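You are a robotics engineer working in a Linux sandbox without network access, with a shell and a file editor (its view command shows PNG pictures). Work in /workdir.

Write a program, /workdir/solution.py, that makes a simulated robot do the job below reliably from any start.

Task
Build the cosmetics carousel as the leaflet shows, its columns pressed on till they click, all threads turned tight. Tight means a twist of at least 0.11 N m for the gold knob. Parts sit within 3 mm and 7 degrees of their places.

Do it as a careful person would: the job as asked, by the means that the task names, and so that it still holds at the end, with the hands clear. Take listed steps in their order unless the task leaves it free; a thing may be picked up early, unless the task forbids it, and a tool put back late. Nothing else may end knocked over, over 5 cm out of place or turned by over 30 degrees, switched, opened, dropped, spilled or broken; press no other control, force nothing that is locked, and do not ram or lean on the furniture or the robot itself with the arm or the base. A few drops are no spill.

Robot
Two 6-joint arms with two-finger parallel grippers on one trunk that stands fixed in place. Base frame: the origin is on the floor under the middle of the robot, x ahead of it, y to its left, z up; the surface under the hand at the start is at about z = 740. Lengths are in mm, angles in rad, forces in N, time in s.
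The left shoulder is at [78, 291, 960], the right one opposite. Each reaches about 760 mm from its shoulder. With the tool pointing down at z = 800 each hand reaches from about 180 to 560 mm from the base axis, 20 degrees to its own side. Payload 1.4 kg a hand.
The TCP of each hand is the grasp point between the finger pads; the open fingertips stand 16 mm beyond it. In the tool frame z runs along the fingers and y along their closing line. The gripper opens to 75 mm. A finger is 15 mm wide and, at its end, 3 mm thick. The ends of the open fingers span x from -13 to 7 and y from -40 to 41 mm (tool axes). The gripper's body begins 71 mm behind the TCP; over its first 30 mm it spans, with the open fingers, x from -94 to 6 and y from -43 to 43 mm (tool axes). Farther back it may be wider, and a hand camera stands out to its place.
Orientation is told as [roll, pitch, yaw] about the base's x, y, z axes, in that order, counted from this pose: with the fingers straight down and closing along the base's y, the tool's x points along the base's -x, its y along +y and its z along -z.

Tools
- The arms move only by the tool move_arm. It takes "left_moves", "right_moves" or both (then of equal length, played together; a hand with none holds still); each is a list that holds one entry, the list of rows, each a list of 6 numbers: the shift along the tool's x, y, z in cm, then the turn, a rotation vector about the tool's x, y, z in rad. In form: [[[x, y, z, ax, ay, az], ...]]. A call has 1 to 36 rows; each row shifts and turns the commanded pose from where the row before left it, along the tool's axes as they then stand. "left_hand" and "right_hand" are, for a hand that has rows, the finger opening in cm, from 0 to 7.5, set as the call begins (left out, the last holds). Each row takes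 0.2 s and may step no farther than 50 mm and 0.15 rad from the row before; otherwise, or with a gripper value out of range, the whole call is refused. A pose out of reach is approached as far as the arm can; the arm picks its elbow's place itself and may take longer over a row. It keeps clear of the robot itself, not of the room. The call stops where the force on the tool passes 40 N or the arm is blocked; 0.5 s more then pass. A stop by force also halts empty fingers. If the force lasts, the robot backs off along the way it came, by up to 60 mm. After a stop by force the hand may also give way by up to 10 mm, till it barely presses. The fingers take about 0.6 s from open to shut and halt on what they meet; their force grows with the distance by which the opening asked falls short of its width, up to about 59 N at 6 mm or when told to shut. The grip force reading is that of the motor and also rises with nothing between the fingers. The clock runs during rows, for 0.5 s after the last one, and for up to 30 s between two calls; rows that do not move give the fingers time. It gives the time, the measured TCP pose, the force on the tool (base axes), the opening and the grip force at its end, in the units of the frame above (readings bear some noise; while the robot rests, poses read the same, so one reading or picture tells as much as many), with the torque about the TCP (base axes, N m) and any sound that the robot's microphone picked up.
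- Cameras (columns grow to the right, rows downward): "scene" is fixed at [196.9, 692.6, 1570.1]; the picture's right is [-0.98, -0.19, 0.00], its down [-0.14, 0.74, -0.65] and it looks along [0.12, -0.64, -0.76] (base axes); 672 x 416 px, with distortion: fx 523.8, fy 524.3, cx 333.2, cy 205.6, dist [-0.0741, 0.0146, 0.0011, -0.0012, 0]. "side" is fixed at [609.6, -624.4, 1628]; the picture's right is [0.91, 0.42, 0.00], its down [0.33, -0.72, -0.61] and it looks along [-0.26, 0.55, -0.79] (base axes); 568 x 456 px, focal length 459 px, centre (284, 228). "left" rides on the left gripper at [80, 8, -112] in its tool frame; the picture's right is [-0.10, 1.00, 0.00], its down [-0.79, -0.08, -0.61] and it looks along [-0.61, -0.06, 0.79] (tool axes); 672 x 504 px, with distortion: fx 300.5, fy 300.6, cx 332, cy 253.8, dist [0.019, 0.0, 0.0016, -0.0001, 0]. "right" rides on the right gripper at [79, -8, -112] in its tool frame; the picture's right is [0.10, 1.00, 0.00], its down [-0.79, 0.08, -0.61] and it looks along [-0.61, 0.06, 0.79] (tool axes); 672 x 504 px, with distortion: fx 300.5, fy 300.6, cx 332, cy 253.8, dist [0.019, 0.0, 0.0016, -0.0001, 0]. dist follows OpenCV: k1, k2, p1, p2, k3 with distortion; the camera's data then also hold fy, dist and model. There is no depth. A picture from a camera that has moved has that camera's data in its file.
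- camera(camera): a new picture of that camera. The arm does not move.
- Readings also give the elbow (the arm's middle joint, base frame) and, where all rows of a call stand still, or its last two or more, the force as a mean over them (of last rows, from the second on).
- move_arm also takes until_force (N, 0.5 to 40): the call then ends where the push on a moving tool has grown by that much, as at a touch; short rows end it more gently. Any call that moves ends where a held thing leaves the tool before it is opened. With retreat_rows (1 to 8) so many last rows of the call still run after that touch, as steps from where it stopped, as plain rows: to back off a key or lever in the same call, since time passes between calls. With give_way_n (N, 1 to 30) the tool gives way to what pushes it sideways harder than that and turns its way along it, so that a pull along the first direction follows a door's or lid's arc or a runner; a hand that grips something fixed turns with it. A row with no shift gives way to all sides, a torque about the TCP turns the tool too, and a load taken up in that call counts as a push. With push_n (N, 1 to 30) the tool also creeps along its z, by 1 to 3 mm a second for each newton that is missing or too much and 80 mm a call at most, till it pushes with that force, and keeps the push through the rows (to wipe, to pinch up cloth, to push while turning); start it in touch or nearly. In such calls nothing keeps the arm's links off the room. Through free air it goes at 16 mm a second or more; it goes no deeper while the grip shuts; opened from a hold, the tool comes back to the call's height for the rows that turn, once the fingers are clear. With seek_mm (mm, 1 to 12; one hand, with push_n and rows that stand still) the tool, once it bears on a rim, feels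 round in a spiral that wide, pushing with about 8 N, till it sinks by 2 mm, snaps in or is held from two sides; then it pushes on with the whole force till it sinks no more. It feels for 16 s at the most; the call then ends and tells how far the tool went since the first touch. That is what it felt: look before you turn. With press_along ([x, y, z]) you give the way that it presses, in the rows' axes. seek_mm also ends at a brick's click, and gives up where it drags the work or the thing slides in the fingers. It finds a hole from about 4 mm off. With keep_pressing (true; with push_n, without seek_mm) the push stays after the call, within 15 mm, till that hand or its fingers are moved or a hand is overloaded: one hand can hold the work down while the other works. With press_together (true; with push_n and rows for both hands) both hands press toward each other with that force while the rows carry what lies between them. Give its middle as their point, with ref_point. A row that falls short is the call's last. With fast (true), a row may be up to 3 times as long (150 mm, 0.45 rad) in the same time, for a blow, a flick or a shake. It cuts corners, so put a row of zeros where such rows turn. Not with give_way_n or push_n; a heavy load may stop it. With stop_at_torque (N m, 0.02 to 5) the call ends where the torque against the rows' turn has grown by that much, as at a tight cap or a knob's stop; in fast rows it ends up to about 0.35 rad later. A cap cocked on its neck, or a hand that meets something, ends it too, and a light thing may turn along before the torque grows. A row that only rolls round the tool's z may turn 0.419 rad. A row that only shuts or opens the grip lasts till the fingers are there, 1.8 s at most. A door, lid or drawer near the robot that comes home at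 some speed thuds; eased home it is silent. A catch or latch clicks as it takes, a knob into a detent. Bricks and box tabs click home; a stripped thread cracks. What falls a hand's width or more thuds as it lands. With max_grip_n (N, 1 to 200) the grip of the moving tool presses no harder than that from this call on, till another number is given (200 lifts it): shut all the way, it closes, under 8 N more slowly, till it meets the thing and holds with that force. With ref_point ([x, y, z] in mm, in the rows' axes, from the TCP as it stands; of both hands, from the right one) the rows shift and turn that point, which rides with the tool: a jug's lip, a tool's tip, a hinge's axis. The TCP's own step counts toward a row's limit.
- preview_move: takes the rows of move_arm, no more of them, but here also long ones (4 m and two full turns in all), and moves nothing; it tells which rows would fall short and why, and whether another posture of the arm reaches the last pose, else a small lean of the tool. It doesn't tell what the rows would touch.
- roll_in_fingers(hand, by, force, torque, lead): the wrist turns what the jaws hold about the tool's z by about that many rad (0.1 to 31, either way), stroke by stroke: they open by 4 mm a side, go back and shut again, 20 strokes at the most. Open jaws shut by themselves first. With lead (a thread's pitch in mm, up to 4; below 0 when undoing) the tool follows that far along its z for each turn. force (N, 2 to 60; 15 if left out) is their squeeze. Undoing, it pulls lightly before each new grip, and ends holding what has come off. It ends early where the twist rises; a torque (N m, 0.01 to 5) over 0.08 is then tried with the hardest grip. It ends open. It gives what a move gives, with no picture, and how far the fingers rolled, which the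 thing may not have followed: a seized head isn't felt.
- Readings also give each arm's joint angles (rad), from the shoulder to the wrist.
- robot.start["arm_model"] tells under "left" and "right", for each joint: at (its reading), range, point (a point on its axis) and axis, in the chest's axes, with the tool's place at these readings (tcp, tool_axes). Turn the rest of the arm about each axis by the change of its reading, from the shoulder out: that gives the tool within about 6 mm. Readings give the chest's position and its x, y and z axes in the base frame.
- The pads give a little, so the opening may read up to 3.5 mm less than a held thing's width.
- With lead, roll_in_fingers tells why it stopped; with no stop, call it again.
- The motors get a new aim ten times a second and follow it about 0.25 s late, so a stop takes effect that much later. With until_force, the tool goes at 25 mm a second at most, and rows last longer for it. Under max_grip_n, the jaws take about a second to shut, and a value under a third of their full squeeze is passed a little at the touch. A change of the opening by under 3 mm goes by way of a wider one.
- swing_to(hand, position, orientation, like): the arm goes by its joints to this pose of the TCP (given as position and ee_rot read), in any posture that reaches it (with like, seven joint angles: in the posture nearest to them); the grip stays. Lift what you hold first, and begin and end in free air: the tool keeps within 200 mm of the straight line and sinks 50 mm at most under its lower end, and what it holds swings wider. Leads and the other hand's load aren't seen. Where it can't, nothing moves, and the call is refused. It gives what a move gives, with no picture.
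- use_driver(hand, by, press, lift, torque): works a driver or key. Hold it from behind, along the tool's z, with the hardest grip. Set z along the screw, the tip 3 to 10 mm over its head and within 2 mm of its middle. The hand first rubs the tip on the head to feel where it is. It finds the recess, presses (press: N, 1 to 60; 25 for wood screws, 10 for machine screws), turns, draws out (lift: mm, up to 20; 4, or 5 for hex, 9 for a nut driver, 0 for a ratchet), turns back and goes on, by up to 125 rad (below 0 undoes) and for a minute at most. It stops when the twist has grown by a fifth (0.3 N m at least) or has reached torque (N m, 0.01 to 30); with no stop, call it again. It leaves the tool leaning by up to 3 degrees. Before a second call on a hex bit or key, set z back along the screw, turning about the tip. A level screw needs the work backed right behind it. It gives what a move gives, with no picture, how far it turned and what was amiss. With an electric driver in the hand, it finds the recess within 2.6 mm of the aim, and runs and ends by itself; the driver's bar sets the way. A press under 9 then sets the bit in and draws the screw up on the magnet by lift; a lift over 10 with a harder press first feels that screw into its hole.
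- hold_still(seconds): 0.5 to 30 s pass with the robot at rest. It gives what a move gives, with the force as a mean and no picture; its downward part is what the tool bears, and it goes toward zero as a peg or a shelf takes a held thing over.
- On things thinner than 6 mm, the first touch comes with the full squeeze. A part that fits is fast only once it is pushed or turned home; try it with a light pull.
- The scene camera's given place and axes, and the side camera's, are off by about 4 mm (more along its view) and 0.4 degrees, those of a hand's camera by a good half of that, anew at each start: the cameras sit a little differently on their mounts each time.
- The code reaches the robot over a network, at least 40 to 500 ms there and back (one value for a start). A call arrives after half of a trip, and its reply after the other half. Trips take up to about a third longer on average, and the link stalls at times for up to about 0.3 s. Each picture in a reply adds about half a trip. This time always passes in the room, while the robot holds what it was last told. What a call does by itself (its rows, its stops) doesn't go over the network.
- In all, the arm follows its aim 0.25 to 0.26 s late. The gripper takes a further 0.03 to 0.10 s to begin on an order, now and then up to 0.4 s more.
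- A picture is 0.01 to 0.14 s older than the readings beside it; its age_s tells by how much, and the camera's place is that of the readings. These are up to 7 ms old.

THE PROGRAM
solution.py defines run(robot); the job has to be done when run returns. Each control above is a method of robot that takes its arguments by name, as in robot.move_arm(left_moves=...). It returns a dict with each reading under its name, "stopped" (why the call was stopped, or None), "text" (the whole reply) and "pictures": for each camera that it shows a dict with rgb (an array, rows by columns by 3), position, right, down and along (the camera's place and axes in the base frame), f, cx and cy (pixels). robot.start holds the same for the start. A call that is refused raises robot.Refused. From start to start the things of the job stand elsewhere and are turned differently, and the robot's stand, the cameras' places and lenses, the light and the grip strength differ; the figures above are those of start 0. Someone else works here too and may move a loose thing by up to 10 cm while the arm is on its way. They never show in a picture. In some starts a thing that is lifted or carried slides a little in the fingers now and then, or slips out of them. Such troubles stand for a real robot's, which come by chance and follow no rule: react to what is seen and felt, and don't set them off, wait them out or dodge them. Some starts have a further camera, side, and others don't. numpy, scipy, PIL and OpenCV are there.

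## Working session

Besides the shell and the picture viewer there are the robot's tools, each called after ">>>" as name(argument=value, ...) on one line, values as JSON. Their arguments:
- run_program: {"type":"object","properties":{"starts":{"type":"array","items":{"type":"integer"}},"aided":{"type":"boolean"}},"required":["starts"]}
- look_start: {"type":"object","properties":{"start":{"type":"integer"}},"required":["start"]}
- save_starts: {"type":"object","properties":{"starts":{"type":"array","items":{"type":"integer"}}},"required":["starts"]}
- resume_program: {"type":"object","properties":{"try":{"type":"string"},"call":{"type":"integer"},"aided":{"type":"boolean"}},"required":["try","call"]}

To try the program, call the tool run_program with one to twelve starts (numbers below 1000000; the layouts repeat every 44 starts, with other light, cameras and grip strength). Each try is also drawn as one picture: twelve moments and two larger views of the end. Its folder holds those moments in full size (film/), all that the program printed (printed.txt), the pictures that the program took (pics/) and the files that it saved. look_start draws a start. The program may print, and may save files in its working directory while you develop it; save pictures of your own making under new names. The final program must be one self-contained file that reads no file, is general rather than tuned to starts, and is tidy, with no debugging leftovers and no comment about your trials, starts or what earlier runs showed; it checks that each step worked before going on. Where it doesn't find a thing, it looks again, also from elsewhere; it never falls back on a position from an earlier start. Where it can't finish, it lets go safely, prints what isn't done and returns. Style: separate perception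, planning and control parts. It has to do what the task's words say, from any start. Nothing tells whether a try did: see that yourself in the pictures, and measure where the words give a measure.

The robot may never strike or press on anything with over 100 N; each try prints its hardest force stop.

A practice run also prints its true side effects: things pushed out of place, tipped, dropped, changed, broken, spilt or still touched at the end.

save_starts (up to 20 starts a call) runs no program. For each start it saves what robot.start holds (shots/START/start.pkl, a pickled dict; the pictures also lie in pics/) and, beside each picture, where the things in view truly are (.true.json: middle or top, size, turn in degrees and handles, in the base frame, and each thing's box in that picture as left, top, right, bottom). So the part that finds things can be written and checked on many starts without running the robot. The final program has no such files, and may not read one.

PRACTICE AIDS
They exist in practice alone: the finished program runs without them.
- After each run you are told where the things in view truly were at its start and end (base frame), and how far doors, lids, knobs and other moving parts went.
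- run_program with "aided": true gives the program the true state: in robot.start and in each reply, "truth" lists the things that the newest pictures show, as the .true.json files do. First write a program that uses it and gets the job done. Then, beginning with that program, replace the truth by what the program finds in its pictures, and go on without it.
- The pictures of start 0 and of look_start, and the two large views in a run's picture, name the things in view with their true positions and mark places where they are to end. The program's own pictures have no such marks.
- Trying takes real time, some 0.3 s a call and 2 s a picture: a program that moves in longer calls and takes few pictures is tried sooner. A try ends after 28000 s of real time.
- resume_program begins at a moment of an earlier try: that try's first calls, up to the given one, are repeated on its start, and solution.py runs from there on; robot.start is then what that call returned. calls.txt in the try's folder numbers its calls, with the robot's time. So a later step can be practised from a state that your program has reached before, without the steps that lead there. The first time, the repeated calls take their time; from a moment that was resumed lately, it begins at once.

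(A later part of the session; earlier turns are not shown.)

```bash
cd /workdir && mkdir -p dev && cat > dev/lay.py <<'E'
import json,pickle,glob,numpy as np
from PIL import Image
for s in range(48):
    d=pickle.load(open(f'shots/{s}/start.pkl','rb'))
    t=json.load(open(f'shots/{s}/pics/000_left.true.json'))['things']
    out=[]
    seen={}
    for x in t:
        n=x['name']
        seen[n]=seen.get(n,0)+1
        if 'divider' in n and seen[n]>1: continue
        out.append(f"{''.join(w[0] for w in n.split())}({x['centre'][0]:.0f},{x['centre'][1]:.0f},{x['yaw']:.0f})")
    print(s,list(d['pictures']).__len__(),t[0]['foot_top_z'][0],' '.join(out))
names={}
for s in range(48):
    for x in json.load(open(f'shots/{s}/pics/000_left.true.json'))['things']:
        names.setdefault(x['name'],set()).add(tuple(x['size']))
print(names)
for s in range(48):
    d=pickle.load(open(f'shots/{s}/start.pkl','rb'))
    print(s,d['left_position'],d['right_position'],d['chest position'],d['pictures']['scene']['position'],d['pictures']['left']['f'],d['pictures']['left']['rgb'].shape)
E
python3 dev/lay.py
```

```text
0 4 748.0 cf(373,-19,-88) gr(326,-228,176) lrt(435,228,-88) mrt(498,-298,8) srt(214,256,-154) bp(319,-360,-78) td(238,143,2) ld(244,-67,2) lbc(508,-127,-1) sbc(339,-132,-34)
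1 4 748.0 cf(415,4,-89) gr(383,-152,-89) lrt(526,291,-90) mrt(492,-296,-102) srt(305,325,59) bp(279,-283,-33) td(282,168,1) ld(286,-42,1) lbc(569,-50,174) sbc(502,-103,-67)
2 4 748.0 cf(481,-104,-89) gr(480,-250,-136) lrt(548,142,-89) mrt(552,-402,85) srt(372,224,114) bp(347,-387,130) td(349,60,1) ld(352,-150,1) lbc(475,1,-63) sbc(583,-60,48)
3 4 748.0 cf(365,-80,-90) gr(318,-239,75) lrt(427,195,97) mrt(483,-348,72) srt(252,284,5) bp(235,-407,-133) td(235,86,0) ld(235,-124,0) lbc(189,145,0) sbc(464,-64,150)
4 4 748.0 cf(473,-184,-88) gr(449,-367,-6) lrt(533,63,-88) mrt(582,-504,-94) srt(354,86,-88) bp(383,-500,-138) td(336,-24,2) ld(345,-234,2) lbc(512,-299,-85) sbc(645,-128,-50)
5 4 748.0 cf(473,31,-97) gr(521,-114,79) lrt(537,217,-91) mrt(578,-268,99) srt(377,347,83) bp(314,-280,-19) td(336,141,-1) ld(333,-69,-1) lbc(677,-51,174) sbc(636,-132,-162)
6 4 748.0 cf(462,-101,-91) gr(421,-240,13) lrt(553,216,79) mrt(563,-313,21) srt(324,233,159) bp(358,-418,170) td(333,66,-1) ld(331,-144,-1) lbc(667,46,-9) sbc(625,72,50)
7 4 748.0 cf(373,-39,-91) gr(387,-167,-148) lrt(446,205,-91) mrt(490,-313,-173) srt(240,311,-108) bp(306,-292,-160) td(245,128,-1) ld(243,-82,-1) lbc(229,-28,-40) sbc(541,-112,137)
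8 4 748.0 cf(469,-199,-87) gr(615,-256,-68) lrt(560,30,176) mrt(570,-449,-87) srt(331,62,-171) bp(328,-476,12) td(332,-39,3) ld(341,-248,3) lbc(459,-296,101) sbc(584,-189,-120)
9 4 748.0 cf(370,-157,-91) gr(386,-282,-122) lrt(463,67,75) mrt(453,-414,-91) srt(260,215,134) bp(298,-446,150) td(244,12,-1) ld(239,-198,-1) lbc(319,-5,-14) sbc(470,-97,172)
10 4 748.0 cf(414,-200,-90) gr(385,-371,31) lrt(483,45,-90) mrt(525,-504,75) srt(261,143,-127) bp(260,-449,126) td(283,-35,0) ld(284,-245,0) lbc(627,-317,180) sbc(463,-72,-177)
11 4 748.0 cf(467,-139,-89) gr(429,-259,102) lrt(552,177,-150) mrt(582,-418,115) srt(309,177,91) bp(339,-460,80) td(334,25,1) ld(338,-185,1) lbc(606,-143,-86) sbc(423,20,127)
12 4 748.0 cf(465,-180,-90) gr(507,-306,179) lrt(560,118,92) mrt(560,-488,-106) srt(328,138,136) bp(320,-454,139) td(335,-14,0) ld(335,-224,0) lbc(447,-332,-70) sbc(624,-307,-17)
13 4 748.0 cf(465,-130,-90) gr(533,-263,144) lrt(556,159,93) mrt(535,-422,-80) srt(367,180,23) bp(329,-412,123) td(335,36,0) ld(335,-174,0) lbc(509,-4,-117) sbc(425,-23,137)
14 4 748.0 cf(365,-130,-90) gr(537,-320,-135) lrt(443,157,-175) mrt(486,-466,-178) srt(270,226,180) bp(216,-399,36) td(235,36,0) ld(235,-174,0) lbc(411,23,-83) sbc(564,-131,-11)
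15 4 748.0 cf(460,-33,-90) gr(505,-194,-100) lrt(530,212,-90) mrt(510,-347,176) srt(352,242,-90) bp(312,-301,110) td(330,133,0) ld(330,-77,0) lbc(636,-100,57) sbc(402,-134,16)
16 4 748.0 cf(423,-119,6) gr(344,-340,-166) lrt(499,134,-88) mrt(531,-428,-153) srt(299,181,73) bp(354,-463,17) td(278,37,2) ld(285,-173,2) lbc(452,-302,-115) sbc(619,-179,-57)
17 4 748.0 cf(565,-30,-90) gr(530,-185,-90) lrt(655,268,-7) mrt(672,-332,-144) srt(448,289,134) bp(432,-303,-168) td(435,136,0) ld(435,-74,0) lbc(611,130,3) sbc(539,124,106)
18 4 748.0 cf(415,-30,-90) gr(400,-237,-172) lrt(485,215,-90) mrt(528,-248,100) srt(271,300,51) bp(356,-358,76) td(285,136,0) ld(285,-74,0) lbc(613,23,60) sbc(519,2,-172)
19 4 748.0 cf(410,-58,92) gr(536,-81,-54) lrt(456,250,165) mrt(477,-302,23) srt(254,288,-2) bp(258,-271,169) td(243,143,2) ld(250,-67,2) lbc(315,-96,3) sbc(248,-9,40)
20 4 748.0 cf(458,-200,-90) gr(640,-305,-4) lrt(528,82,7) mrt(527,-490,-72) srt(349,205,-159) bp(302,-450,58) td(327,-35,0) ld(328,-245,0) lbc(391,22,134) sbc(534,-75,64)
21 4 748.0 cf(495,-19,-95) gr(488,-147,-89) lrt(482,297,-12) mrt(479,-327,-127) srt(270,249,-14) bp(270,-364,170) td(285,136,0) ld(285,-74,0) lbc(616,-51,161) sbc(621,-254,-19)
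22 4 748.0 cf(575,-153,-90) gr(540,-308,-90) lrt(644,92,-90) mrt(665,-408,-90) srt(453,190,146) bp(448,-466,-41) td(445,12,0) ld(445,-198,0) lbc(487,75,111) sbc(695,-299,74)
23 4 748.0 cf(430,-142,-89) gr(392,-279,-170) lrt(490,158,111) mrt(525,-395,-89) srt(285,171,-107) bp(301,-456,158) td(296,22,1) ld(301,-188,1) lbc(420,-32,63) sbc(323,-333,62)
24 4 748.0 cf(520,17,-90) gr(371,-207,143) lrt(595,328,-27) mrt(644,-276,2) srt(382,342,-1) bp(486,-250,12) td(389,182,0) ld(390,-28,0) lbc(642,-164,-80) sbc(606,-118,27)
25 4 748.0 cf(350,-38,-90) gr(356,-177,-100) lrt(441,222,67) mrt(479,-324,5) srt(230,284,-113) bp(261,-289,83) td(221,128,0) ld(220,-82,0) lbc(560,-112,105) sbc(514,-34,26)
26 4 748.0 cf(515,20,-90) gr(641,-85,-173) lrt(600,234,119) mrt(586,-274,87) srt(372,279,175) bp(400,-308,-103) td(385,186,0) ld(385,-24,0) lbc(692,20,74) sbc(627,5,178)
27 4 748.0 cf(457,16,-90) gr(421,-139,-90) lrt(565,302,95) mrt(580,-215,-20) srt(383,291,-180) bp(347,-258,-90) td(328,183,0) ld(327,-27,0) lbc(564,81,-136) sbc(635,135,-107)
28 4 748.0 cf(419,24,-87) gr(377,-389,92) lrt(490,299,-85) mrt(531,-232,129) srt(273,338,-74) bp(269,-272,66) td(285,136,0) ld(285,-74,0) lbc(367,139,-154) sbc(555,-35,-33)
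29 4 748.0 cf(522,-76,-87) gr(590,-199,124) lrt(584,239,88) mrt(549,-389,-9) srt(394,284,169) bp(386,-341,-4) td(383,82,3) ld(395,-127,3) lbc(633,-86,-147) sbc(679,-19,-77)
30 4 748.0 cf(389,-137,-91) gr(330,-285,-90) lrt(435,115,-90) mrt(498,-399,-171) srt(232,193,102) bp(261,-446,164) td(235,36,0) ld(235,-174,0) lbc(510,-71,-176) sbc(563,-221,-80)
31 4 748.0 cf(505,-88,-90) gr(624,-60,-10) lrt(571,179,-168) mrt(635,-407,-6) srt(358,188,152) bp(449,-365,145) td(374,78,0) ld(375,-132,0) lbc(567,33,-54) sbc(677,-128,174)
32 4 748.0 cf(515,-31,-89) gr(516,-155,-170) lrt(599,230,165) mrt(609,-284,-89) srt(414,287,-178) bp(388,-323,-39) td(382,133,1) ld(386,-77,1) lbc(626,72,45) sbc(694,-46,22)
33 4 748.0 cf(415,-80,-90) gr(380,-235,-90) lrt(482,212,17) mrt(446,-403,-174) srt(288,202,-180) bp(259,-344,-142) td(285,86,0) ld(285,-124,0) lbc(590,-92,139) sbc(573,-238,49)
34 4 748.0 cf(365,12,-91) gr(329,-143,-91) lrt(432,283,-92) mrt(489,-322,178) srt(213,279,107) bp(327,-271,-164) td(236,179,-1) ld(234,-31,-1) lbc(391,-91,112) sbc(371,114,-37)
35 4 748.0 cf(425,-190,85) gr(578,-253,-116) lrt(509,110,-88) mrt(504,-420,-22) srt(264,216,-164) bp(303,-375,39) td(285,36,0) ld(285,-174,0) lbc(610,-149,-22) sbc(458,-66,52)
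36 4 748.0 cf(465,-180,-90) gr(450,-308,135) lrt(539,106,-105) mrt(587,-493,-65) srt(331,172,-160) bp(409,-462,-16) td(335,-14,0) ld(335,-224,0) lbc(428,-57,-112) sbc(666,-159,77)
37 4 748.0 cf(471,-27,-90) gr(487,-156,19) lrt(556,261,-10) mrt(560,-283,-90) srt(354,305,52) bp(391,-285,-33) td(342,139,0) ld(341,-71,0) lbc(421,109,180) sbc(674,-140,90)
38 4 748.0 cf(583,-15,-170) gr(480,-185,-90) lrt(598,254,-139) mrt(626,-293,-122) srt(398,228,-87) bp(421,-338,-6) td(385,136,0) ld(385,-74,0) lbc(565,97,-157) sbc(721,-153,-173)
39 4 748.0 cf(517,-104,-89) gr(580,-230,-46) lrt(602,237,105) mrt(614,-356,-89) srt(401,232,1) bp(372,-409,-42) td(383,59,1) ld(389,-151,1) lbc(462,-266,-103) sbc(721,-154,-148)
40 4 748.0 cf(428,-50,-89) gr(558,-65,-107) lrt(496,289,61) mrt(546,-335,100) srt(299,288,-167) bp(379,-303,4) td(295,115,1) ld(298,-95,1) lbc(310,181,-122) sbc(381,66,-115)
41 4 748.0 cf(515,-30,-90) gr(371,-243,-133) lrt(581,251,95) mrt(642,-358,93) srt(367,333,154) bp(445,-360,9) td(385,136,0) ld(385,-74,0) lbc(466,100,-75) sbc(715,80,-143)
42 4 748.0 cf(445,-171,176) gr(382,-297,-89) lrt(483,193,2) mrt(514,-473,-4) srt(280,196,-26) bp(338,-428,-155) td(282,23,1) ld(285,-187,1) lbc(559,-346,50) sbc(489,-288,76)
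43 4 748.0 cf(414,-178,-90) gr(392,-377,174) lrt(502,127,-81) mrt(531,-434,-157) srt(312,126,22) bp(272,-496,-168) td(285,-12,0) ld(284,-222,0) lbc(580,-151,-153) sbc(364,-72,-124)
44 4 748.0 cf(373,-19,-88) gr(326,-228,176) lrt(435,228,-88) mrt(498,-298,8) srt(214,256,-154) bp(319,-360,-78) td(238,143,2) ld(244,-67,2) lbc(508,-127,-1) sbc(339,-132,-34)
45 4 748.0 cf(415,4,-89) gr(383,-152,-89) lrt(526,291,-90) mrt(492,-296,-102) srt(305,325,59) bp(279,-283,-33) td(282,168,1) ld(286,-42,1) lbc(569,-50,174) sbc(502,-103,-67)
46 4 748.0 cf(481,-104,-89) gr(479,-250,-136) lrt(548,142,-89) mrt(551,-402,85) srt(372,224,114) bp(347,-387,130) td(349,60,1) ld(352,-150,1) lbc(475,1,-63) sbc(583,-60,48)
47 4 748.0 cf(365,-80,-90) gr(318,-239,75) lrt(427,195,97) mrt(483,-348,72) srt(252,284,5) bp(235,-407,-133) td(235,86,0) ld(235,-124,0) lbc(189,145,0) sbc(464,-64,150)
{'carousel foot': {(144.0, 144.0, 36.0)}, 'glide ring': {(58.0, 58.0, 8.0)}, 'large round tray': {(180.0, 180.0, 33.0)}, 'medium round tray': {(140.0, 140.0, 33.0)}, 'small round tray': {(104.0, 104.0, 33.0)}, 'brush plate': {(104.0, 104.0, 31.0)}, 'tall divider': {(73.0, 4.0, 58.0)}, 'low divider': {(53.0, 4.0, 34.0)}, 'long bamboo column': {(22.0, 22.0, 79.0)}, 'short bamboo column': {(22.0, 22.0, 49.0)}}
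0 [296.2, 148.5, 1019.1] [283.7, -426.4, 960.9] [0.0, 0.0, 959.9] [ 196.9  692.6 1570.1] 300.5 (504, 672, 3)
1 [306.9, 251.3, 1030.5] [289.8, -415.9, 962.4] [-0.0, 0.1, 960.0] [ 591.4 -839.1 1939.9] 300.5 (504, 672, 3)
2 [260.5, 89.0, 996.0] [292.2, -161.7, 1018.0] [0.1, 0.1, 960.0] [ 162.7 -703.6 1625.2] 300.5 (504, 672, 3)
3 [261.9, 79.3, 985.8] [312.8, -111.0, 965.5] [0.0, -0.1, 959.9] [ 133.5 1028.1 1659.2] 300.5 (504, 672, 3)
4 [267.0, 47.7, 987.3] [329.1, -335.7, 996.9] [-0.2, -0.0, 960.0] [ 684.2  325.4 1702. ] 300.5 (504, 672, 3)
5 [345.0, 191.0, 965.9] [263.0, -461.8, 963.2] [-0.0, 0.2, 960.1] [ 684.2 -734.7 1496.1] 300.5 (504, 672, 3)
6 [317.7, 95.3, 965.7] [348.0, -190.0, 964.1] [-0.1, 0.1, 960.0] [ 670.4  509.2 1636.3] 300.5 (504, 672, 3)
7 [324.4, 226.5, 964.1] [268.0, -62.2, 964.4] [0.1, -0.0, 959.9] [ 129.7  757.1 1490.3] 300.5 (504, 672, 3)
8 [273.6, 15.3, 966.6] [293.0, -262.9, 963.9] [-0.1, -0.0, 960.2] [ 775.2 -766.9 1555.4] 300.5 (504, 672, 3)
9 [266.1, 52.3, 966.9] [321.3, -226.8, 964.2] [0.0, 0.1, 960.1] [-428.5  704.2 2235. ] 300.5 (504, 672, 3)
10 [273.8, 9.2, 966.2] [288.5, -268.8, 963.8] [-0.0, -0.2, 960.2] [ -105.7 -1207.6  1648.4] 300.5 (504, 672, 3)
11 [282.6, 427.7, 962.0] [290.2, -165.0, 1015.7] [-0.2, -0.1, 960.0] [-113.4  909.3 2330.6] 300.5 (504, 672, 3)
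12 [268.4, 56.1, 965.8] [283.9, -275.1, 996.7] [-0.1, -0.0, 960.0] [ 735.8  372.7 1678.7] 300.5 (504, 672, 3)
13 [271.3, 36.4, 967.6] [320.4, -229.9, 1009.6] [-0.1, -0.1, 959.9] [ 138.4 -920.7 1388.9] 300.5 (504, 672, 3)
14 [272.2, 32.8, 966.2] [327.7, -218.7, 964.4] [-0.1, -0.1, 959.9] [ 224.  -984.2 1398. ] 300.5 (504, 672, 3)
15 [339.7, 203.8, 964.1] [308.9, -129.2, 965.3] [0.1, 0.0, 960.1] [ 765.5 -758.9 1426.7] 300.5 (504, 672, 3)
16 [269.9, 48.4, 967.3] [277.2, -185.6, 1016.8] [-0.2, -0.1, 959.9] [ -289.4 -1378.6  1924.6] 300.5 (504, 672, 3)
17 [294.5, 155.4, 1003.3] [272.5, -446.6, 962.0] [-0.0, -0.0, 960.0] [ 187.6 -595.  1672.8] 300.5 (504, 672, 3)
18 [292.2, 161.2, 1029.8] [301.2, -143.5, 964.4] [-0.1, -0.0, 960.1] [ 618.   713.4 1512.2] 300.5 (504, 672, 3)
19 [299.7, 145.3, 965.7] [260.1, -83.8, 1000.7] [-0.2, 0.2, 959.9] [  87.4 -729.1 1521.9] 300.5 (504, 672, 3)
20 [269.6, -13.1, 967.3] [309.2, -244.5, 965.1] [0.1, -0.0, 960.0] [ -12.4 -965.1 1879.1] 300.5 (504, 672, 3)
21 [346.9, 187.2, 966.1] [281.7, -438.6, 1018.0] [0.1, 0.0, 960.1] [ 239.8  842.9 1425.2] 300.5 (504, 672, 3)
22 [269.2, 53.1, 966.0] [321.4, -228.5, 1015.6] [-0.0, -0.1, 960.1] [ 521.4 -931.1 1488.7] 300.5 (504, 672, 3)
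23 [266.8, 46.8, 1003.6] [291.8, -160.6, 996.5] [-0.0, 0.2, 960.0] [ -244.9 -1332.7  2009. ] 300.5 (504, 672, 3)
24 [301.8, 141.6, 1001.0] [277.2, -439.8, 961.4] [-0.1, -0.0, 960.0] [ 320.9  836.4 1424.9] 300.5 (504, 672, 3)
25 [265.2, 58.7, 966.2] [348.8, -190.1, 964.3] [-0.1, -0.1, 960.0] [ 674.9 1224.5 2056.1] 300.5 (504, 672, 3)
26 [301.9, 141.2, 964.4] [313.8, -106.7, 965.0] [0.1, 0.1, 960.0] [ 821.3  483.9 1678.5] 300.5 (504, 672, 3)
27 [304.8, 251.3, 964.5] [289.2, -418.2, 960.3] [-0.0, -0.0, 960.1] [ 595.8 -572.8 1702.8] 300.5 (504, 672, 3)
28 [315.4, 240.2, 1017.4] [285.7, -424.0, 961.8] [-0.1, -0.1, 959.9] [ 160.3  822.6 1381.3] 300.5 (504, 672, 3)
29 [310.1, 133.2, 964.3] [343.8, -190.9, 964.7] [-0.0, 0.1, 960.0] [  -45.3 -1038.8  1631.4] 300.5 (504, 672, 3)
30 [273.3, 9.2, 967.2] [307.3, -247.3, 965.1] [-0.1, 0.1, 959.8] [ 278.6 -911.5 1469.1] 300.5 (504, 672, 3)
31 [261.0, 84.7, 1013.4] [349.5, -181.4, 964.2] [0.0, -0.0, 960.1] [ 306.7  663.4 1566.8] 300.5 (504, 672, 3)
32 [330.2, 215.6, 964.9] [275.9, -446.5, 1019.1] [0.1, 0.1, 959.9] [ 691.4 -786.8 1507.9] 300.5 (504, 672, 3)
33 [265.2, 55.5, 967.5] [341.5, -197.6, 964.0] [-0.0, -0.1, 960.1] [ 302.4 -910.  1403.7] 300.5 (504, 672, 3)
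34 [292.2, 163.0, 990.4] [265.9, -68.1, 964.0] [0.1, 0.1, 960.1] [ 143.1  797.8 1510.6] 300.5 (504, 672, 3)
35 [270.3, 46.9, 996.3] [285.5, -173.1, 1005.2] [0.0, 0.0, 960.0] [ 663.9 -723.9 1617.6] 300.5 (504, 672, 3)
36 [271.2, 34.9, 966.5] [335.2, -342.2, 964.4] [-0.0, 0.1, 960.2] [ 725.3  503.9 1548.8] 300.5 (504, 672, 3)
37 [349.0, 185.2, 965.0] [277.5, -445.4, 1000.6] [0.1, -0.0, 960.2] [ 160.3 1055.4 1616.6] 300.5 (504, 672, 3)
38 [315.2, 110.6, 966.8] [259.0, -461.9, 962.9] [-0.1, -0.2, 960.0] [ 564.3 -739.2 1571.1] 300.5 (504, 672, 3)
39 [322.7, 93.6, 963.9] [332.2, -210.9, 964.1] [0.1, 0.0, 960.1] [ 608.8  647.6 1553.5] 300.5 (504, 672, 3)
40 [315.6, 104.6, 965.3] [299.2, -150.9, 992.1] [-0.2, -0.0, 960.2] [ 182.3  701.5 1579.3] 300.5 (504, 672, 3)
41 [304.7, 139.3, 964.4] [349.7, -187.3, 964.6] [0.2, -0.1, 959.8] [ 646.4  752.4 1493.5] 300.5 (504, 672, 3)
42 [265.1, 68.9, 965.8] [337.2, -204.0, 965.5] [-0.0, 0.2, 959.7] [ 532.7  677.7 1415.4] 300.5 (504, 672, 3)
43 [271.3, -2.7, 967.5] [273.7, -285.6, 1021.2] [-0.1, -0.0, 960.1] [  95.9 -888.4 1500.3] 300.5 (504, 672, 3)
44 [327.5, 223.9, 964.3] [270.3, -42.5, 964.9] [-0.2, 0.1, 959.9] [  72.6 -831.9 1435.6] 300.5 (504, 672, 3)
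45 [332.4, 215.3, 991.2] [321.1, -88.1, 965.0] [-0.1, -0.0, 960.0] [ -85.6 1009.  1702.5] 300.5 (504, 672, 3)
46 [323.5, 92.2, 964.6] [338.6, -203.1, 964.4] [-0.2, 0.0, 960.0] [ 764.1  574.7 1530. ] 300.5 (504, 672, 3)
47 [349.0, 185.5, 965.1] [308.4, -122.2, 965.8] [0.0, -0.1, 960.1] [ 147.5  762.9 1421.6] 300.5 (504, 672, 3)
```

```bash
cd /workdir && cat > dev/mont.py <<'E'
import sys
from PIL import Image
def mont(files,out,cols=2,scale=1.0):
    ims=[Image.open(f).convert('RGB') for f in files]
    ims=[i.resize((int(i.width*scale),int(i.height*scale)),Image.LANCZOS) for i in ims]
    w=max(i.width for i in ims);h=max(i.height for i in ims)
    rows=(len(ims)+cols-1)//cols
    M=Image.new('RGB',(w*cols,h*rows))
    for k,i in enumerate(ims): M.paste(i,((k%cols)*w,(k//cols)*h))
    M.save(out)
if __name__=='__main__':
    mont(sys.argv[4:],sys.argv[1],int(sys.argv[2]),float(sys.argv[3]))
E
python3 dev/mont.py dev/m.png 3 1 shots/{1,2,3,7,13,17,19,21,24}/pics/000_scene.png; python3 -c "import cv2,scipy,numpy,sys;print(cv2.__version__,scipy.__version__,numpy.__version__,sys.version)"; pip list 2>/dev/null; which gcc g++
```

```text
4.12.0 1.16.1 2.3.5 3.13.15 (main, Aug  5 2026, 12:25:43) [GCC 15.3.0]which: no gcc in (/usr/local/sbin:/usr/local/bin:/usr/sbin:/usr/bin:/sbin:/bin)
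which: no g++ in (/usr/local/sbin:/usr/local/bin:/usr/sbin:/usr/bin:/sbin:/bin)
```

View /workdir/dev/m.png

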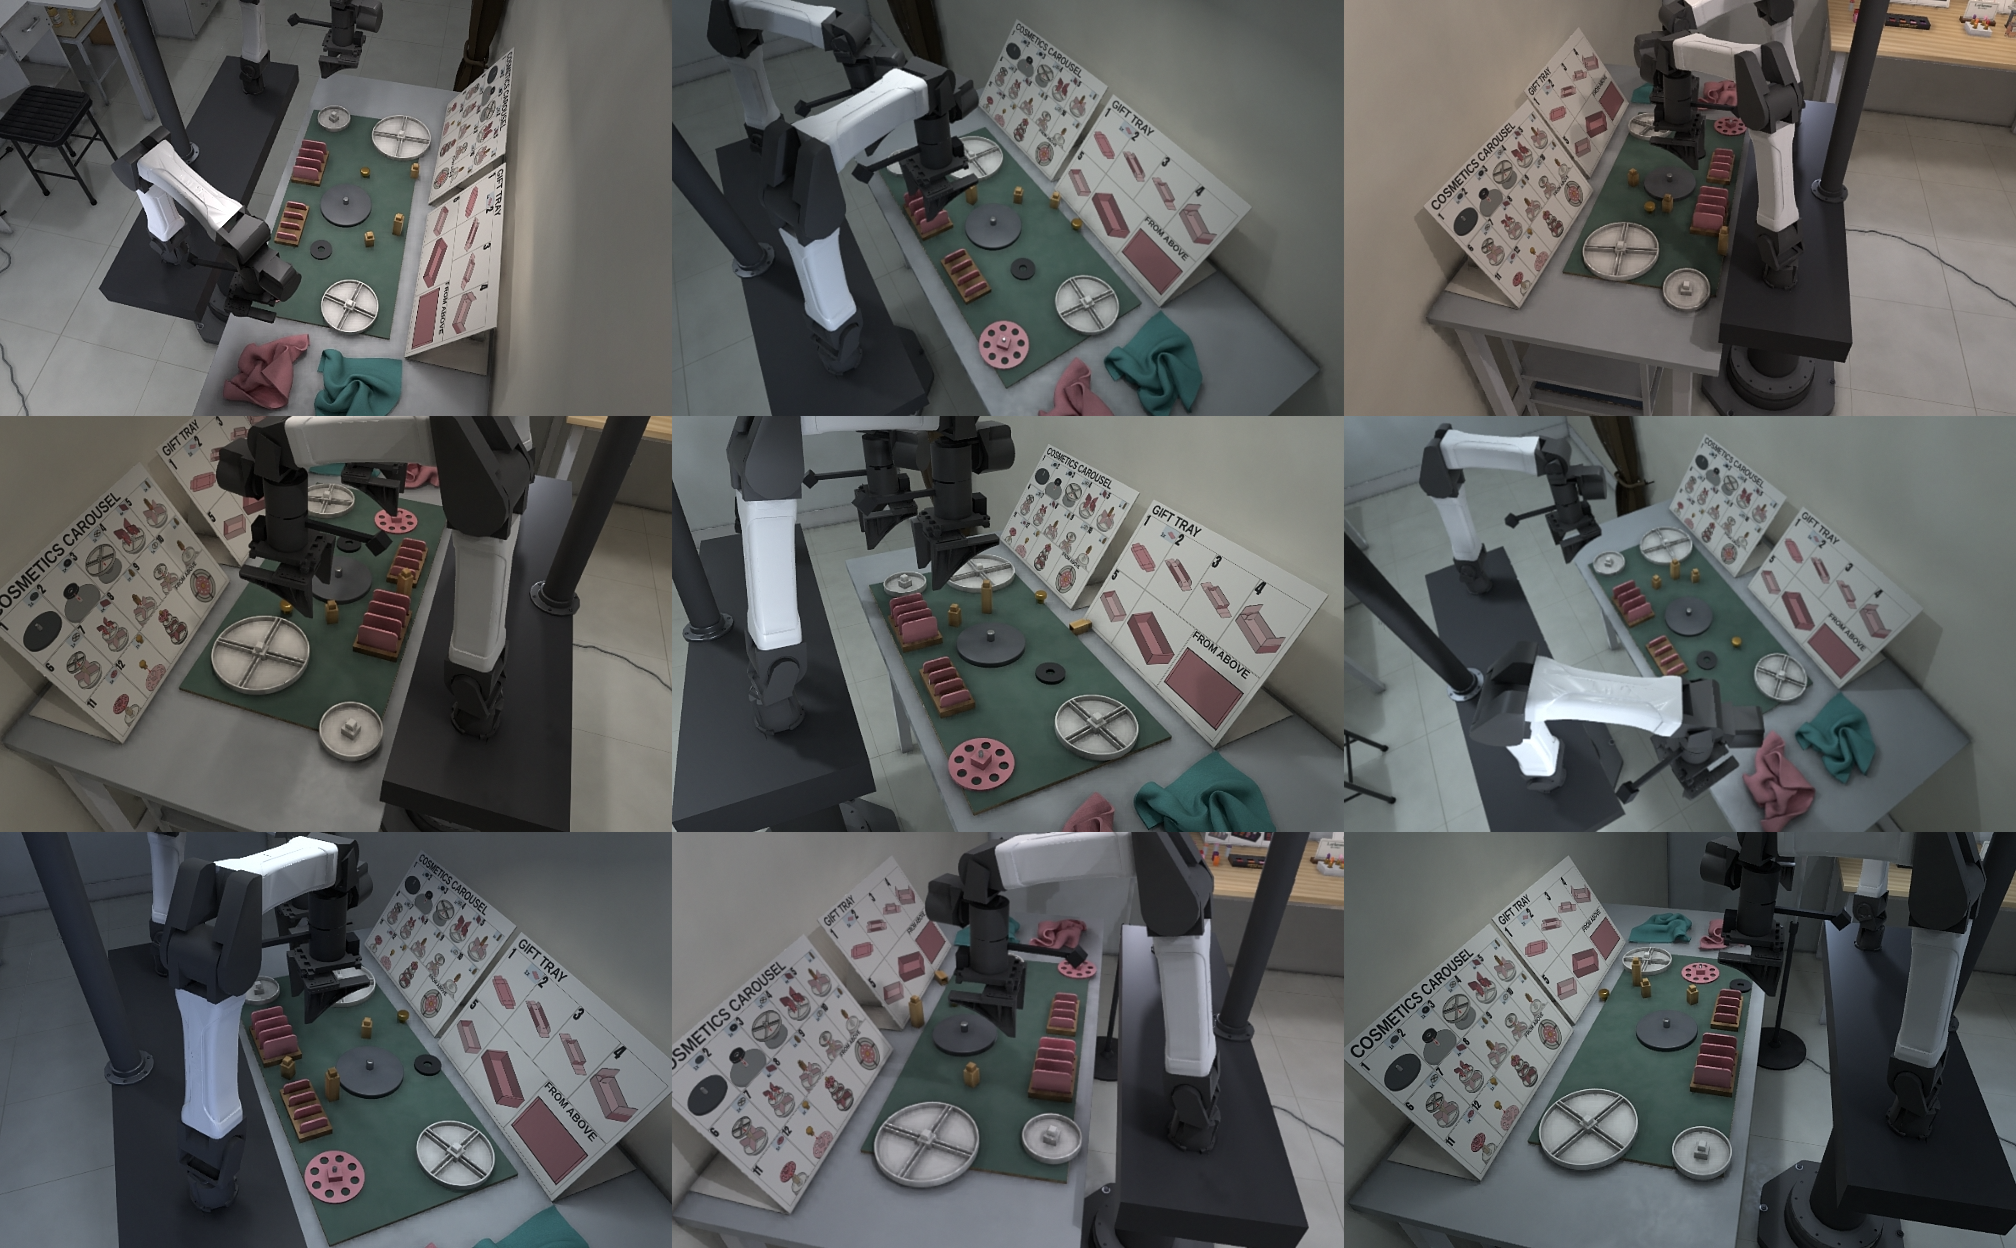

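```bash
cd /workdir && cat > dev/base.py <<'E'
import numpy as np, cv2, time, pickle, json
from scipy.spatial.transform import Rotation as Rot
R0=np.diag([-1.,1.,-1.])
def rot_of(rpy): return Rot.from_euler('xyz',rpy).as_matrix()@R0
def rpy_of(R): return Rot.from_matrix(R@R0).as_euler('xyz')
class Arm:
    def __init__(s,robot,side):
        s.r=robot;s.side=side;s.last=robot.start
        s.p=np.array(robot.start[side+'_position'],float);s.R=rot_of(robot.start[side+'_ee_rot'])
    def meas(s): return np.array(s.last[s.side+'_position'],float),rot_of(s.last[s.side+'_ee_rot'])
    def rows(s,p,R,step=40,ang=0.14,n=None):
        rv=Rot.from_matrix(s.R.T@R).as_rotvec()
        if n is None: n=int(max(1,np.ceil(np.linalg.norm(p-s.p)/step),np.ceil(np.linalg.norm(rv)/ang)))
        rows=[];Rc=s.R.copy()
        for i in range(n):
            rows.append(list(Rc.T@(p-s.p)/n/10)+list(rv/n));Rc=Rc@Rot.from_rotvec(rv/n).as_matrix()
        return [[float(x) for x in r] for r in rows]
    def go(s,p,R=None,hand=None,step=40,n=None,pad=0,**kw):
        p=np.array(p,float);R=s.R if R is None else R
        rows=s.rows(p,R,step,n=n)+[[0.]*6]*pad
        while rows:
            a={s.side+'_moves':[rows[:36]]};rows=rows[36:]
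            if hand is not None:a[s.side+'_hand']=hand/10
            s.last=s.r.move_arm(**a,**kw)
        s.p=p;s.R=R
        return s.last
E
cat > dev/e1.py <<'E'
def run(robot):
    L=Arm(robot,'left');R=Arm(robot,'right')
    print([a for a in dir(robot) if not a.startswith('_')])
    r=L.go([480,190,1010],rot_of([0,-0.35,0]));print(r['text']);print(r.keys(),r['pictures'].keys())
    for y in (330,230,130,40):
        r=L.go([560,y,950],rot_of([0,-0.6,0]));print(r['text'][:200])
        r=L.go([540,y,880],rot_of([0,-0.6,0]));print(r['text'][:200])
        r=L.go([560,y,950],rot_of([0,-0.6,0]))
    print(r.get('truth'))
E
cat dev/base.py dev/e1.py > solution.py
cat > dev/cam.py <<'E'
import numpy as np,cv2,pickle
def K(c): return np.array([[c['f'],0,c['cx']],[0,c.get('fy',c['f']),c['cy']],[0,0,1.]])
def ray(c,uv):
    n=cv2.undistortPoints(np.array(uv,float).reshape(-1,1,2),K(c),np.array(c.get('dist',np.zeros(5)),float)).reshape(-1,2)
    return n[:,:1]*np.array(c['right'])+n[:,1:]*np.array(c['down'])+np.array(c['along'])
def onz(c,uv,z):
    d=ray(c,uv);return np.array(c['position'])+d*((z-c['position'][2])/d[:,2:])
def tri(obs):
    A=np.zeros((3,3));b=np.zeros(3)
    for c,uv in obs:
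        d=ray(c,uv)[0];d/=np.linalg.norm(d);M=np.eye(3)-np.outer(d,d);A+=M;b+=M@np.array(c['position'])
    return np.linalg.solve(A,b)
E
cd dev; python3 -c "
from cam import *
d=pickle.load(open('../shots/0/start.pkl','rb'))['pictures']
print(onz(d['scene'],[[127,375],[213,205]],740))
print(tri([(d['scene'],[107,87]),(d['side'],[510,217])]))
print(onz(d['left'],[[545,256],[298,283]],740))
"
```

```text
[[597.88729244 419.65537161 740.        ]
 [580.96600264  37.75256161 740.        ]]
[756.14528864   3.3649245  995.30084   ]
[[552.07133013 460.76870786 740.        ]
 [573.49215406  53.4107889  740.        ]]
```

>>> run_program(starts=[0], aided=true)

```text
start 0: the program ran to its end; ended at 15 s after 13 calls; force stops 0; side effects: none; picture: runs/004_start0/film.png
truly, at the start (base frame, mm): carousel foot middle [373.0, -19.0, 766.0], turned -88.0 degrees; glide ring middle [326.0, -228.0, 752.0], turned 176.0 degrees; large round tray middle [435.0, 228.0, 764.0], turned -88.0 degrees; medium round tray middle [498.0, -298.0, 764.0], turned 8.0 degrees; small round tray middle [214.0, 256.0, 764.0], turned -154.0 degrees; brush plate middle [319.0, -360.0, 763.0], turned -78.0 degrees; tall divider middle [238.0, 143.0, 781.0], turned 2.0 degrees; tall divider middle [239.0, 109.0, 781.0], turned 2.0 degrees; tall divider middle [240.0, 75.0, 781.0], turned 2.0 degrees; tall divider middle [241.0, 41.0, 781.0], turned 2.0 degrees; low divider middle [244.0, -67.0, 769.0], turned 2.0 degrees; low divider middle [245.0, -101.0, 769.0], turned 2.0 degrees; low divider middle [246.0, -135.0, 769.0], turned 2.0 degrees; low divider middle [247.0, -169.0, 769.0], turned 2.0 degrees; long bamboo column middle [508.0, -127.0, 787.0],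 turned -1.0 degrees; short bamboo column middle [339.0, -132.0, 772.0], turned -34.0 degrees
truly, at the end (base frame, mm): carousel foot middle [373.0, -19.0, 766.0], turned -88.0 degrees; glide ring middle [326.0, -228.0, 752.0], turned 176.0 degrees; large round tray middle [435.0, 228.0, 764.0], turned -88.0 degrees; medium round tray middle [498.0, -298.0, 764.0], turned 8.0 degrees; small round tray middle [214.0, 256.0, 764.0], turned -154.0 degrees; brush plate middle [319.0, -360.0, 763.0], turned -78.0 degrees; tall divider middle [238.0, 143.0, 781.0], turned 2.0 degrees; tall divider middle [239.0, 109.0, 781.0], turned 2.0 degrees; tall divider middle [240.0, 75.0, 781.0], turned 2.0 degrees; tall divider middle [241.0, 41.0, 781.0], turned 2.0 degrees; low divider middle [244.0, -67.0, 769.0], turned 2.0 degrees; low divider middle [245.0, -101.0, 769.0], turned 2.0 degrees; low divider middle [246.0, -135.0, 769.0], turned 2.0 degrees; low divider middle [247.0, -169.0, 769.0], turned 2.0 degrees; long bamboo column middle [508.0, -127.0, 787.0], turned -1.0 degrees; short bamboo column middle [339.0, -132.0, 772.0], turned -34.0 degrees
t_grip_force: 0.
clock: 14.2
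left_position: [526.9, 47.1, 852.0]
left_ee_rot: [0.049, -0.508, -0.042]
left_ft_force: [5.4, -3.5, -1.0]
left_wrist_torque: [0.01, 0.07, -0.02]
left_finger_gap: 74.8
left_grip_force: 0.1

[{'name': 'carousel foot', 'centre': [373.0, -19.0, 766.0], 'size': [144.0, 144.0, 36.0], 'yaw': -88.0, 'tilt': 0, 'foot_top_z': [748.0, 784.0]}, {'name': 'glide ring', 'centre': [326.0, -228.0, 752.0], 'size': [58.0, 58.0, 8.0], 'yaw': 176.0, 'tilt': 0, 'foot_top_z': [748.0, 756.0]}, {'name': 'large round tray', 'centre': [435.0, 228.0, 764.0], 'size': [180.0, 180.0, 33.0], 'yaw': -88.0, 'tilt': 0, 'foot_top_z': [748.0, 781.0]}, {'name': 'medium round tray', 'centre': [498.0, -298.0, 764.0], 'size': [140.0, 140.0, 33.0], 'yaw': 8.0, 'tilt': 0, 'foot_top_z': [748.0, 781.0]}, {'name': 'small round tray', 'centre': [214.0, 256.0, 764.0], 'size': [104.0, 104.0, 33.0], 'yaw': -154.0, 'tilt': 0, 'foot_top_z': [748.0, 781.0]}, {'name': 'brush plate', 'centre': [319.0, -360.0, 763.0], 'size': [104.0, 104.0, 31.0], 'yaw': -78.0, 'tilt': 0, 'foot_top_z': [748.0, 779.0]}, {'name': 'tall divider', 'centre': [238.0, 143.0, 781.0], 'size': [73.0, 4.0, 58.0], 'yaw': 2.0, 'tilt': 0, 'foot_top_z': [752.0, 810.0]}, {'name': 'tall divider', 'centre': [239.0, 109.0, 781.0], 'size': [73.0, 4.0, 58.0], 'yaw': 2.0, 'tilt': 0, 'foot_top_z': [752.0, 810.0]}, {'name': 'tall divider', 'centre': [240.0, 75.0, 781.0], 'size': [73.0, 4.0, 58.0], 'yaw': 2.0, 'tilt': 0, 'foot_top_z': [752.0, 810.0]}, {'name': 'tall divider', 'centre': [241.0, 41.0, 781.0], 'size': [73.0, 4.0, 58.0], 'yaw': 2.0, 'tilt': 0, 'foot_top_z': [752.0, 810.0]}, {'name': 'low divider', 'centre': [244.0, -67.0, 769.0], 'size': [53.0, 4.0, 34.0], 'yaw': 2.0, 'tilt': 0, 'foot_top_z': [752.0, 786.0]}, {'name': 'low divider', 'centre': [245.0, -101.0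, 769.0], 'size': [53.0, 4.0, 34.0], 'yaw': 2.0, 'tilt': 0, 'foot_top_z': [752.0, 786.0]}, {'name': 'low divider', 'centre': [246.0, -135.0, 769.0], 'size': [53.0, 4.0, 34.0], 'yaw': 2.0, 'tilt': 0, 'foot_top_z': [752.0, 786.0]}, {'name': 'low divider', 'centre': [247.0, -169.0, 769.0], 'size': [53.0, 4.0, 34.0], 'yaw': 2.0, 'tilt': 0, 'foot_top_z': [752.0, 786.0]}, {'name': 'long bamboo column', 'centre': [508.0, -127.0, 787.0], 'size': [22.0, 22.0, 79.0], 'yaw': -1.0, 'tilt': 0, 'foot_top_z': [748.0, 827.0]}, {'name': 'short bamboo column', 'centre': [339.0, -132.0, 772.0], 'size': [22.0, 22.0, 49.0], 'yaw': -34.0, 'tilt': 0, 'foot_top_z': [748.0, 797.0]}]
```

```bash
cd /workdir/runs/004_start0; ls -R . | head -80; cat calls.txt | cut -c1-300; head -c 3500 printed.txt
```

```text
.:
calls.txt
film
film.png
pics
printed.txt
solution.py

./film:
00_0s.png
01_0s.png
02_5s.png
03_5s.png
04_5s.png
05_5s.png
06_11s.png
07_11s.png
08_11s.png
09_11s.png
10_15s.png
11_15s.png

./pics:
000_left.json
000_left.png
000_right.json
000_right.png
000_scene.json
000_scene.png
000_side.json
000_side.png
1 1.6 s move_arm
2 3.4 s move_arm
3 4.4 s move_arm
4 5.5 s move_arm
5 6.7 s move_arm
6 7.7 s move_arm
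7 8.7 s move_arm
8 9.9 s move_arm
9 10.9 s move_arm
10 11.9 s move_arm
11 13.1 s move_arm
12 14.2 s move_arm
13 15.2 s move_arm
['Refused', 'start']
clock: 1.6
left_position: [469.9, 186.3, 1007.1]
left_ee_rot: [-0.017, -0.321, 0.014]
left_ft_force: [-3.7, 1.4, -3.2]
left_wrist_torque: [-0.06, 0.09, 0.0]
left_finger_gap: 74.8
left_grip_force: 0.0
left_joint angles: [0.271, 0.496, 0.0, 1.087, 1.244, 1.644, 0.271]
left_elbow: [199.2, 261.9, 1191.3]
right_position: [283.6, -426.4, 960.9]
right_ee_rot: [0.002, 0.019, -0.014]
right_ft_force: [-0.3, -0.5, 0.2]
right_wrist_torque: [-0.02, 0.0, 0.0]
right_finger_gap: 74.9
right_grip_force: 0.1
right_joint angles: [-0.44, 0.11, 0.0, 1.787, 1.262, 1.576, -0.426]
right_elbow: [102.3, -318.9, 1222.4]
left joints allow a turn about the tool's z of: [2.269, -1.745]
chest position: [0.0, 0.0, 959.9]
chest axes: [[1.0, 0.0, 0.0], [0.0, 1.0, 0.0], [0.0, 0.0, 1.0]]
dict_keys(['stopped', 'text', 'clock', 'left_position', 'left_ee_rot', 'left_ft_force', 'left_wrist_torque', 'left_finger_gap', 'left_grip_force', 'left_joint angles', 'left_elbow', 'right_position', 'right_ee_rot', 'right_ft_force', 'right_wrist_torque', 'right_finger_gap', 'right_grip_force', 'right_joint angles', 'right_elbow', "left joints allow a turn about the tool's z of", 'chest position', 'chest axes', 'truth', 'pictures']) dict_keys([])
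clock: 3.4
left_position: [558.7, 332.2, 958.3]
left_ee_rot: [0.005, -0.604, 0.021]
left_ft_force: [2.2, -0.4, 1.4]
left_wrist_torque: [0.01, 0.07, 0.04]
left_finger_gap: 74.8
left_grip_force: 0.1
lef
clock: 4.4
left_position: [525.2, 330.5, 871.2]
left_ee_rot: [0.002, -0.534, 0.016]
left_ft_force: [1.6, -0.7, -0.1]
left_wrist_torque: [0.03, 0.01, 0.07]
left_finger_gap: 74.8
left_grip_force: 0.0
le
clock: 6.7
left_position: [556.7, 226.1, 957.5]
left_ee_rot: [-0.016, -0.621, -0.031]
left_ft_force: [-5.7, 0.9, -2.0]
left_wrist_torque: [0.02, -0.08, -0.06]
left_finger_gap: 74.8
left_grip_force: 0.
clock: 7.7
left_position: [530.5, 229.9, 883.3]
left_ee_rot: [0.0, -0.564, -0.019]
left_ft_force: [1.0, 0.8, 0.9]
left_wrist_torque: [-0.02, 0.05, -0.06]
left_finger_gap: 74.8
left_grip_force: 0.1
lef
clock: 9.9
left_position: [558.7, 124.9, 958.9]
left_ee_rot: [-0.023, -0.621, -0.024]
left_ft_force: [-4.8, 2.0, -2.8]
left_wrist_torque: [0.06, -0.09, -0.05]
left_finger_gap: 74.8
left_grip_force: 0.
clock: 10.9
left_position: [526.9, 135.7, 869.6]
left_ee_rot: [0.019, -0.534, -0.025]
left_ft_force: [1.7, -0.5, 0.2]
left_wrist_torque: [0.02, 0.04, -0.06]
left_finger_gap: 74.8
left_grip_force: 0.1

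clock: 13.1
left_position: [563.5, 33.9, 960.2]
left_ee_rot: [-0.037, -0.63, -0.012]
left_ft_force: [-4.3, 2.1, -0.7]
left_wrist_torque: [-0.01, -0.06, -0.03]
left_finger_gap: 74.8
left_grip_force: 0.
clock: 14.2
left_position: [526.9, 47.1, 852.0]
left_ee_rot: [0.049, -0.508, -0.042]
left_ft_force: [5.4, -3.5, -1.0]
left_wrist_torque: [0.01, 0.07, -0.02]
left_finger_gap: 74.8
left_grip_force: 0.1

[{'name': 'carousel foot', 'centre': [373.0, -19.0, 766.0], 'size': [144.0, 144.0, 36.0], 'yaw': -88.0, 'tilt': 0, 'foot_top_z': [748.0, 784.0]}, {'name': 'glide ring', 'centre': [326.0, -228.0, 752.0], 'size': [58.0, 58.0, 8.0], 'yaw': 176.0, 'tilt': 0, 'foot_top_z': [748.0, 756.0]}, {'name': 'large round tray', 'centre': [435.0, 228.0, 764.0], 'size': [180.0, 180.0, 33.0], 'yaw': -88.0, 'tilt': 0, 'foot_top_z': [748.0, 781.0]}, {'name': 'medium round tray', 'centre': [498.0, -298.0, 764.0], 'size': [140.0, 140.0, 33.0], 'yaw': 8.0, 'tilt': 0, 'foot_top_z': [748.0, 781.0]}, {'name': 'small round tray', 'centre': [214.0, 256.0, 764.0], 'size': [104.0
```

View /workdir/runs/004_start0/film.png

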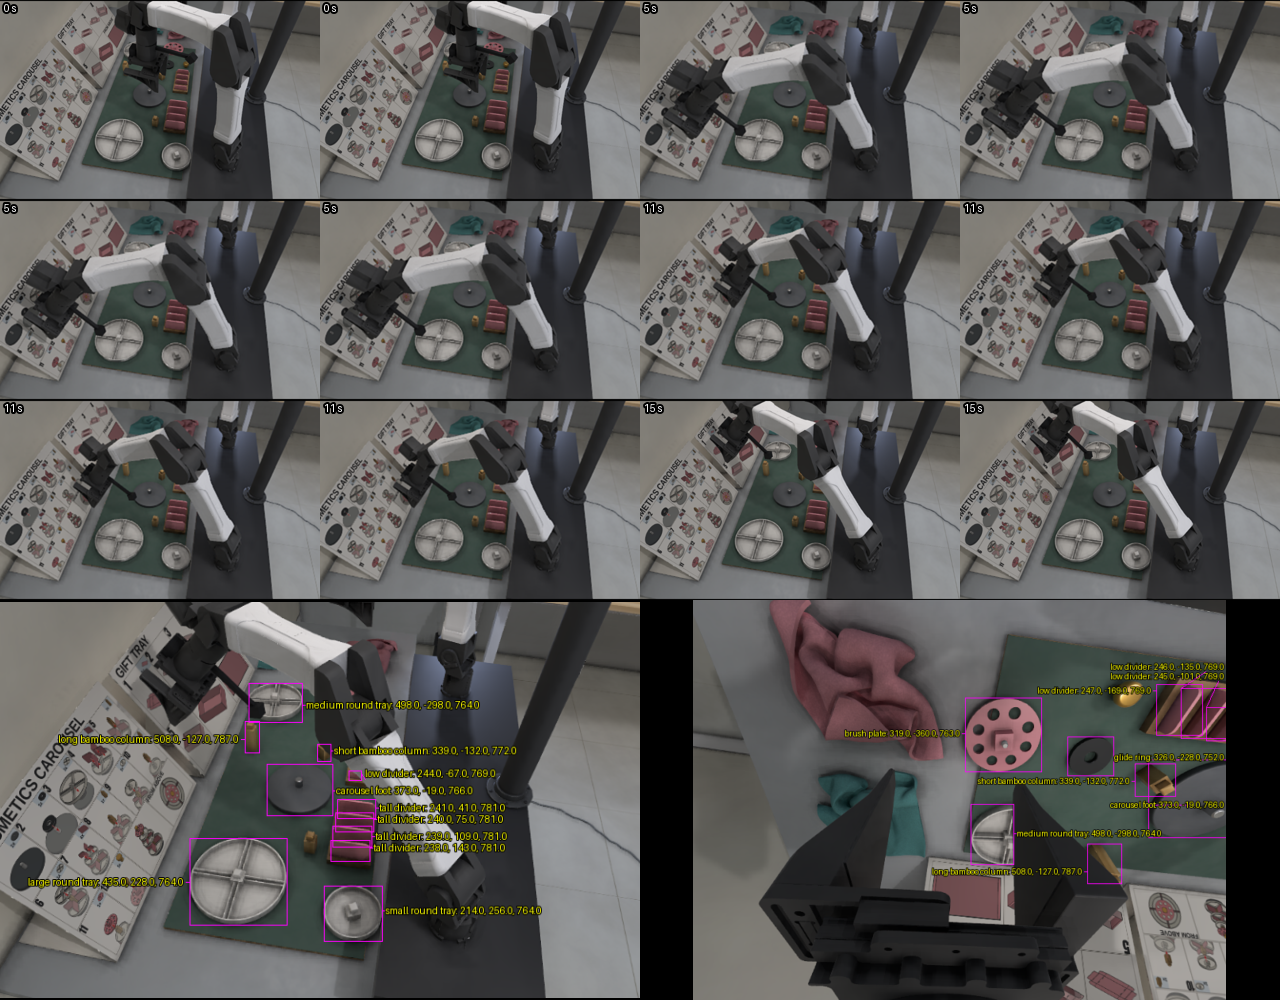

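```bash
cd /workdir && cat > dev/e1.py <<'E'
def run(robot):
    L=Arm(robot,'left');R=Arm(robot,'right')
    def show(tag,A):
        p,Rm=A.meas();print(tag,'cmd',A.p.round(1),'err',(p-A.p).round(1),Rot.from_matrix(Rm@A.R.T).as_rotvec().round(3),A.last[A.side+'_joint angles'],A.last[A.side+'_ft_force'],A.last['stopped'],A.last['clock'])
    r=L.go([480,220,1040],rot_of([0,-0.7,0]));robot.camera(camera='left')
    for (x,z) in ((640,1010),(590,940),(550,880)):
        for y in (340,230,120):
            L.go([x,y,z],rot_of([0,-0.7,0]));show('a',L)
            L.last=robot.hold_still(seconds=1.0);show('b',L)
            L.last=robot.camera(camera='left');show('c',L)
    print(L.last.keys(),L.last['text'])
E
cat dev/base.py dev/e1.py > solution.py
```

```text
(no output)
```

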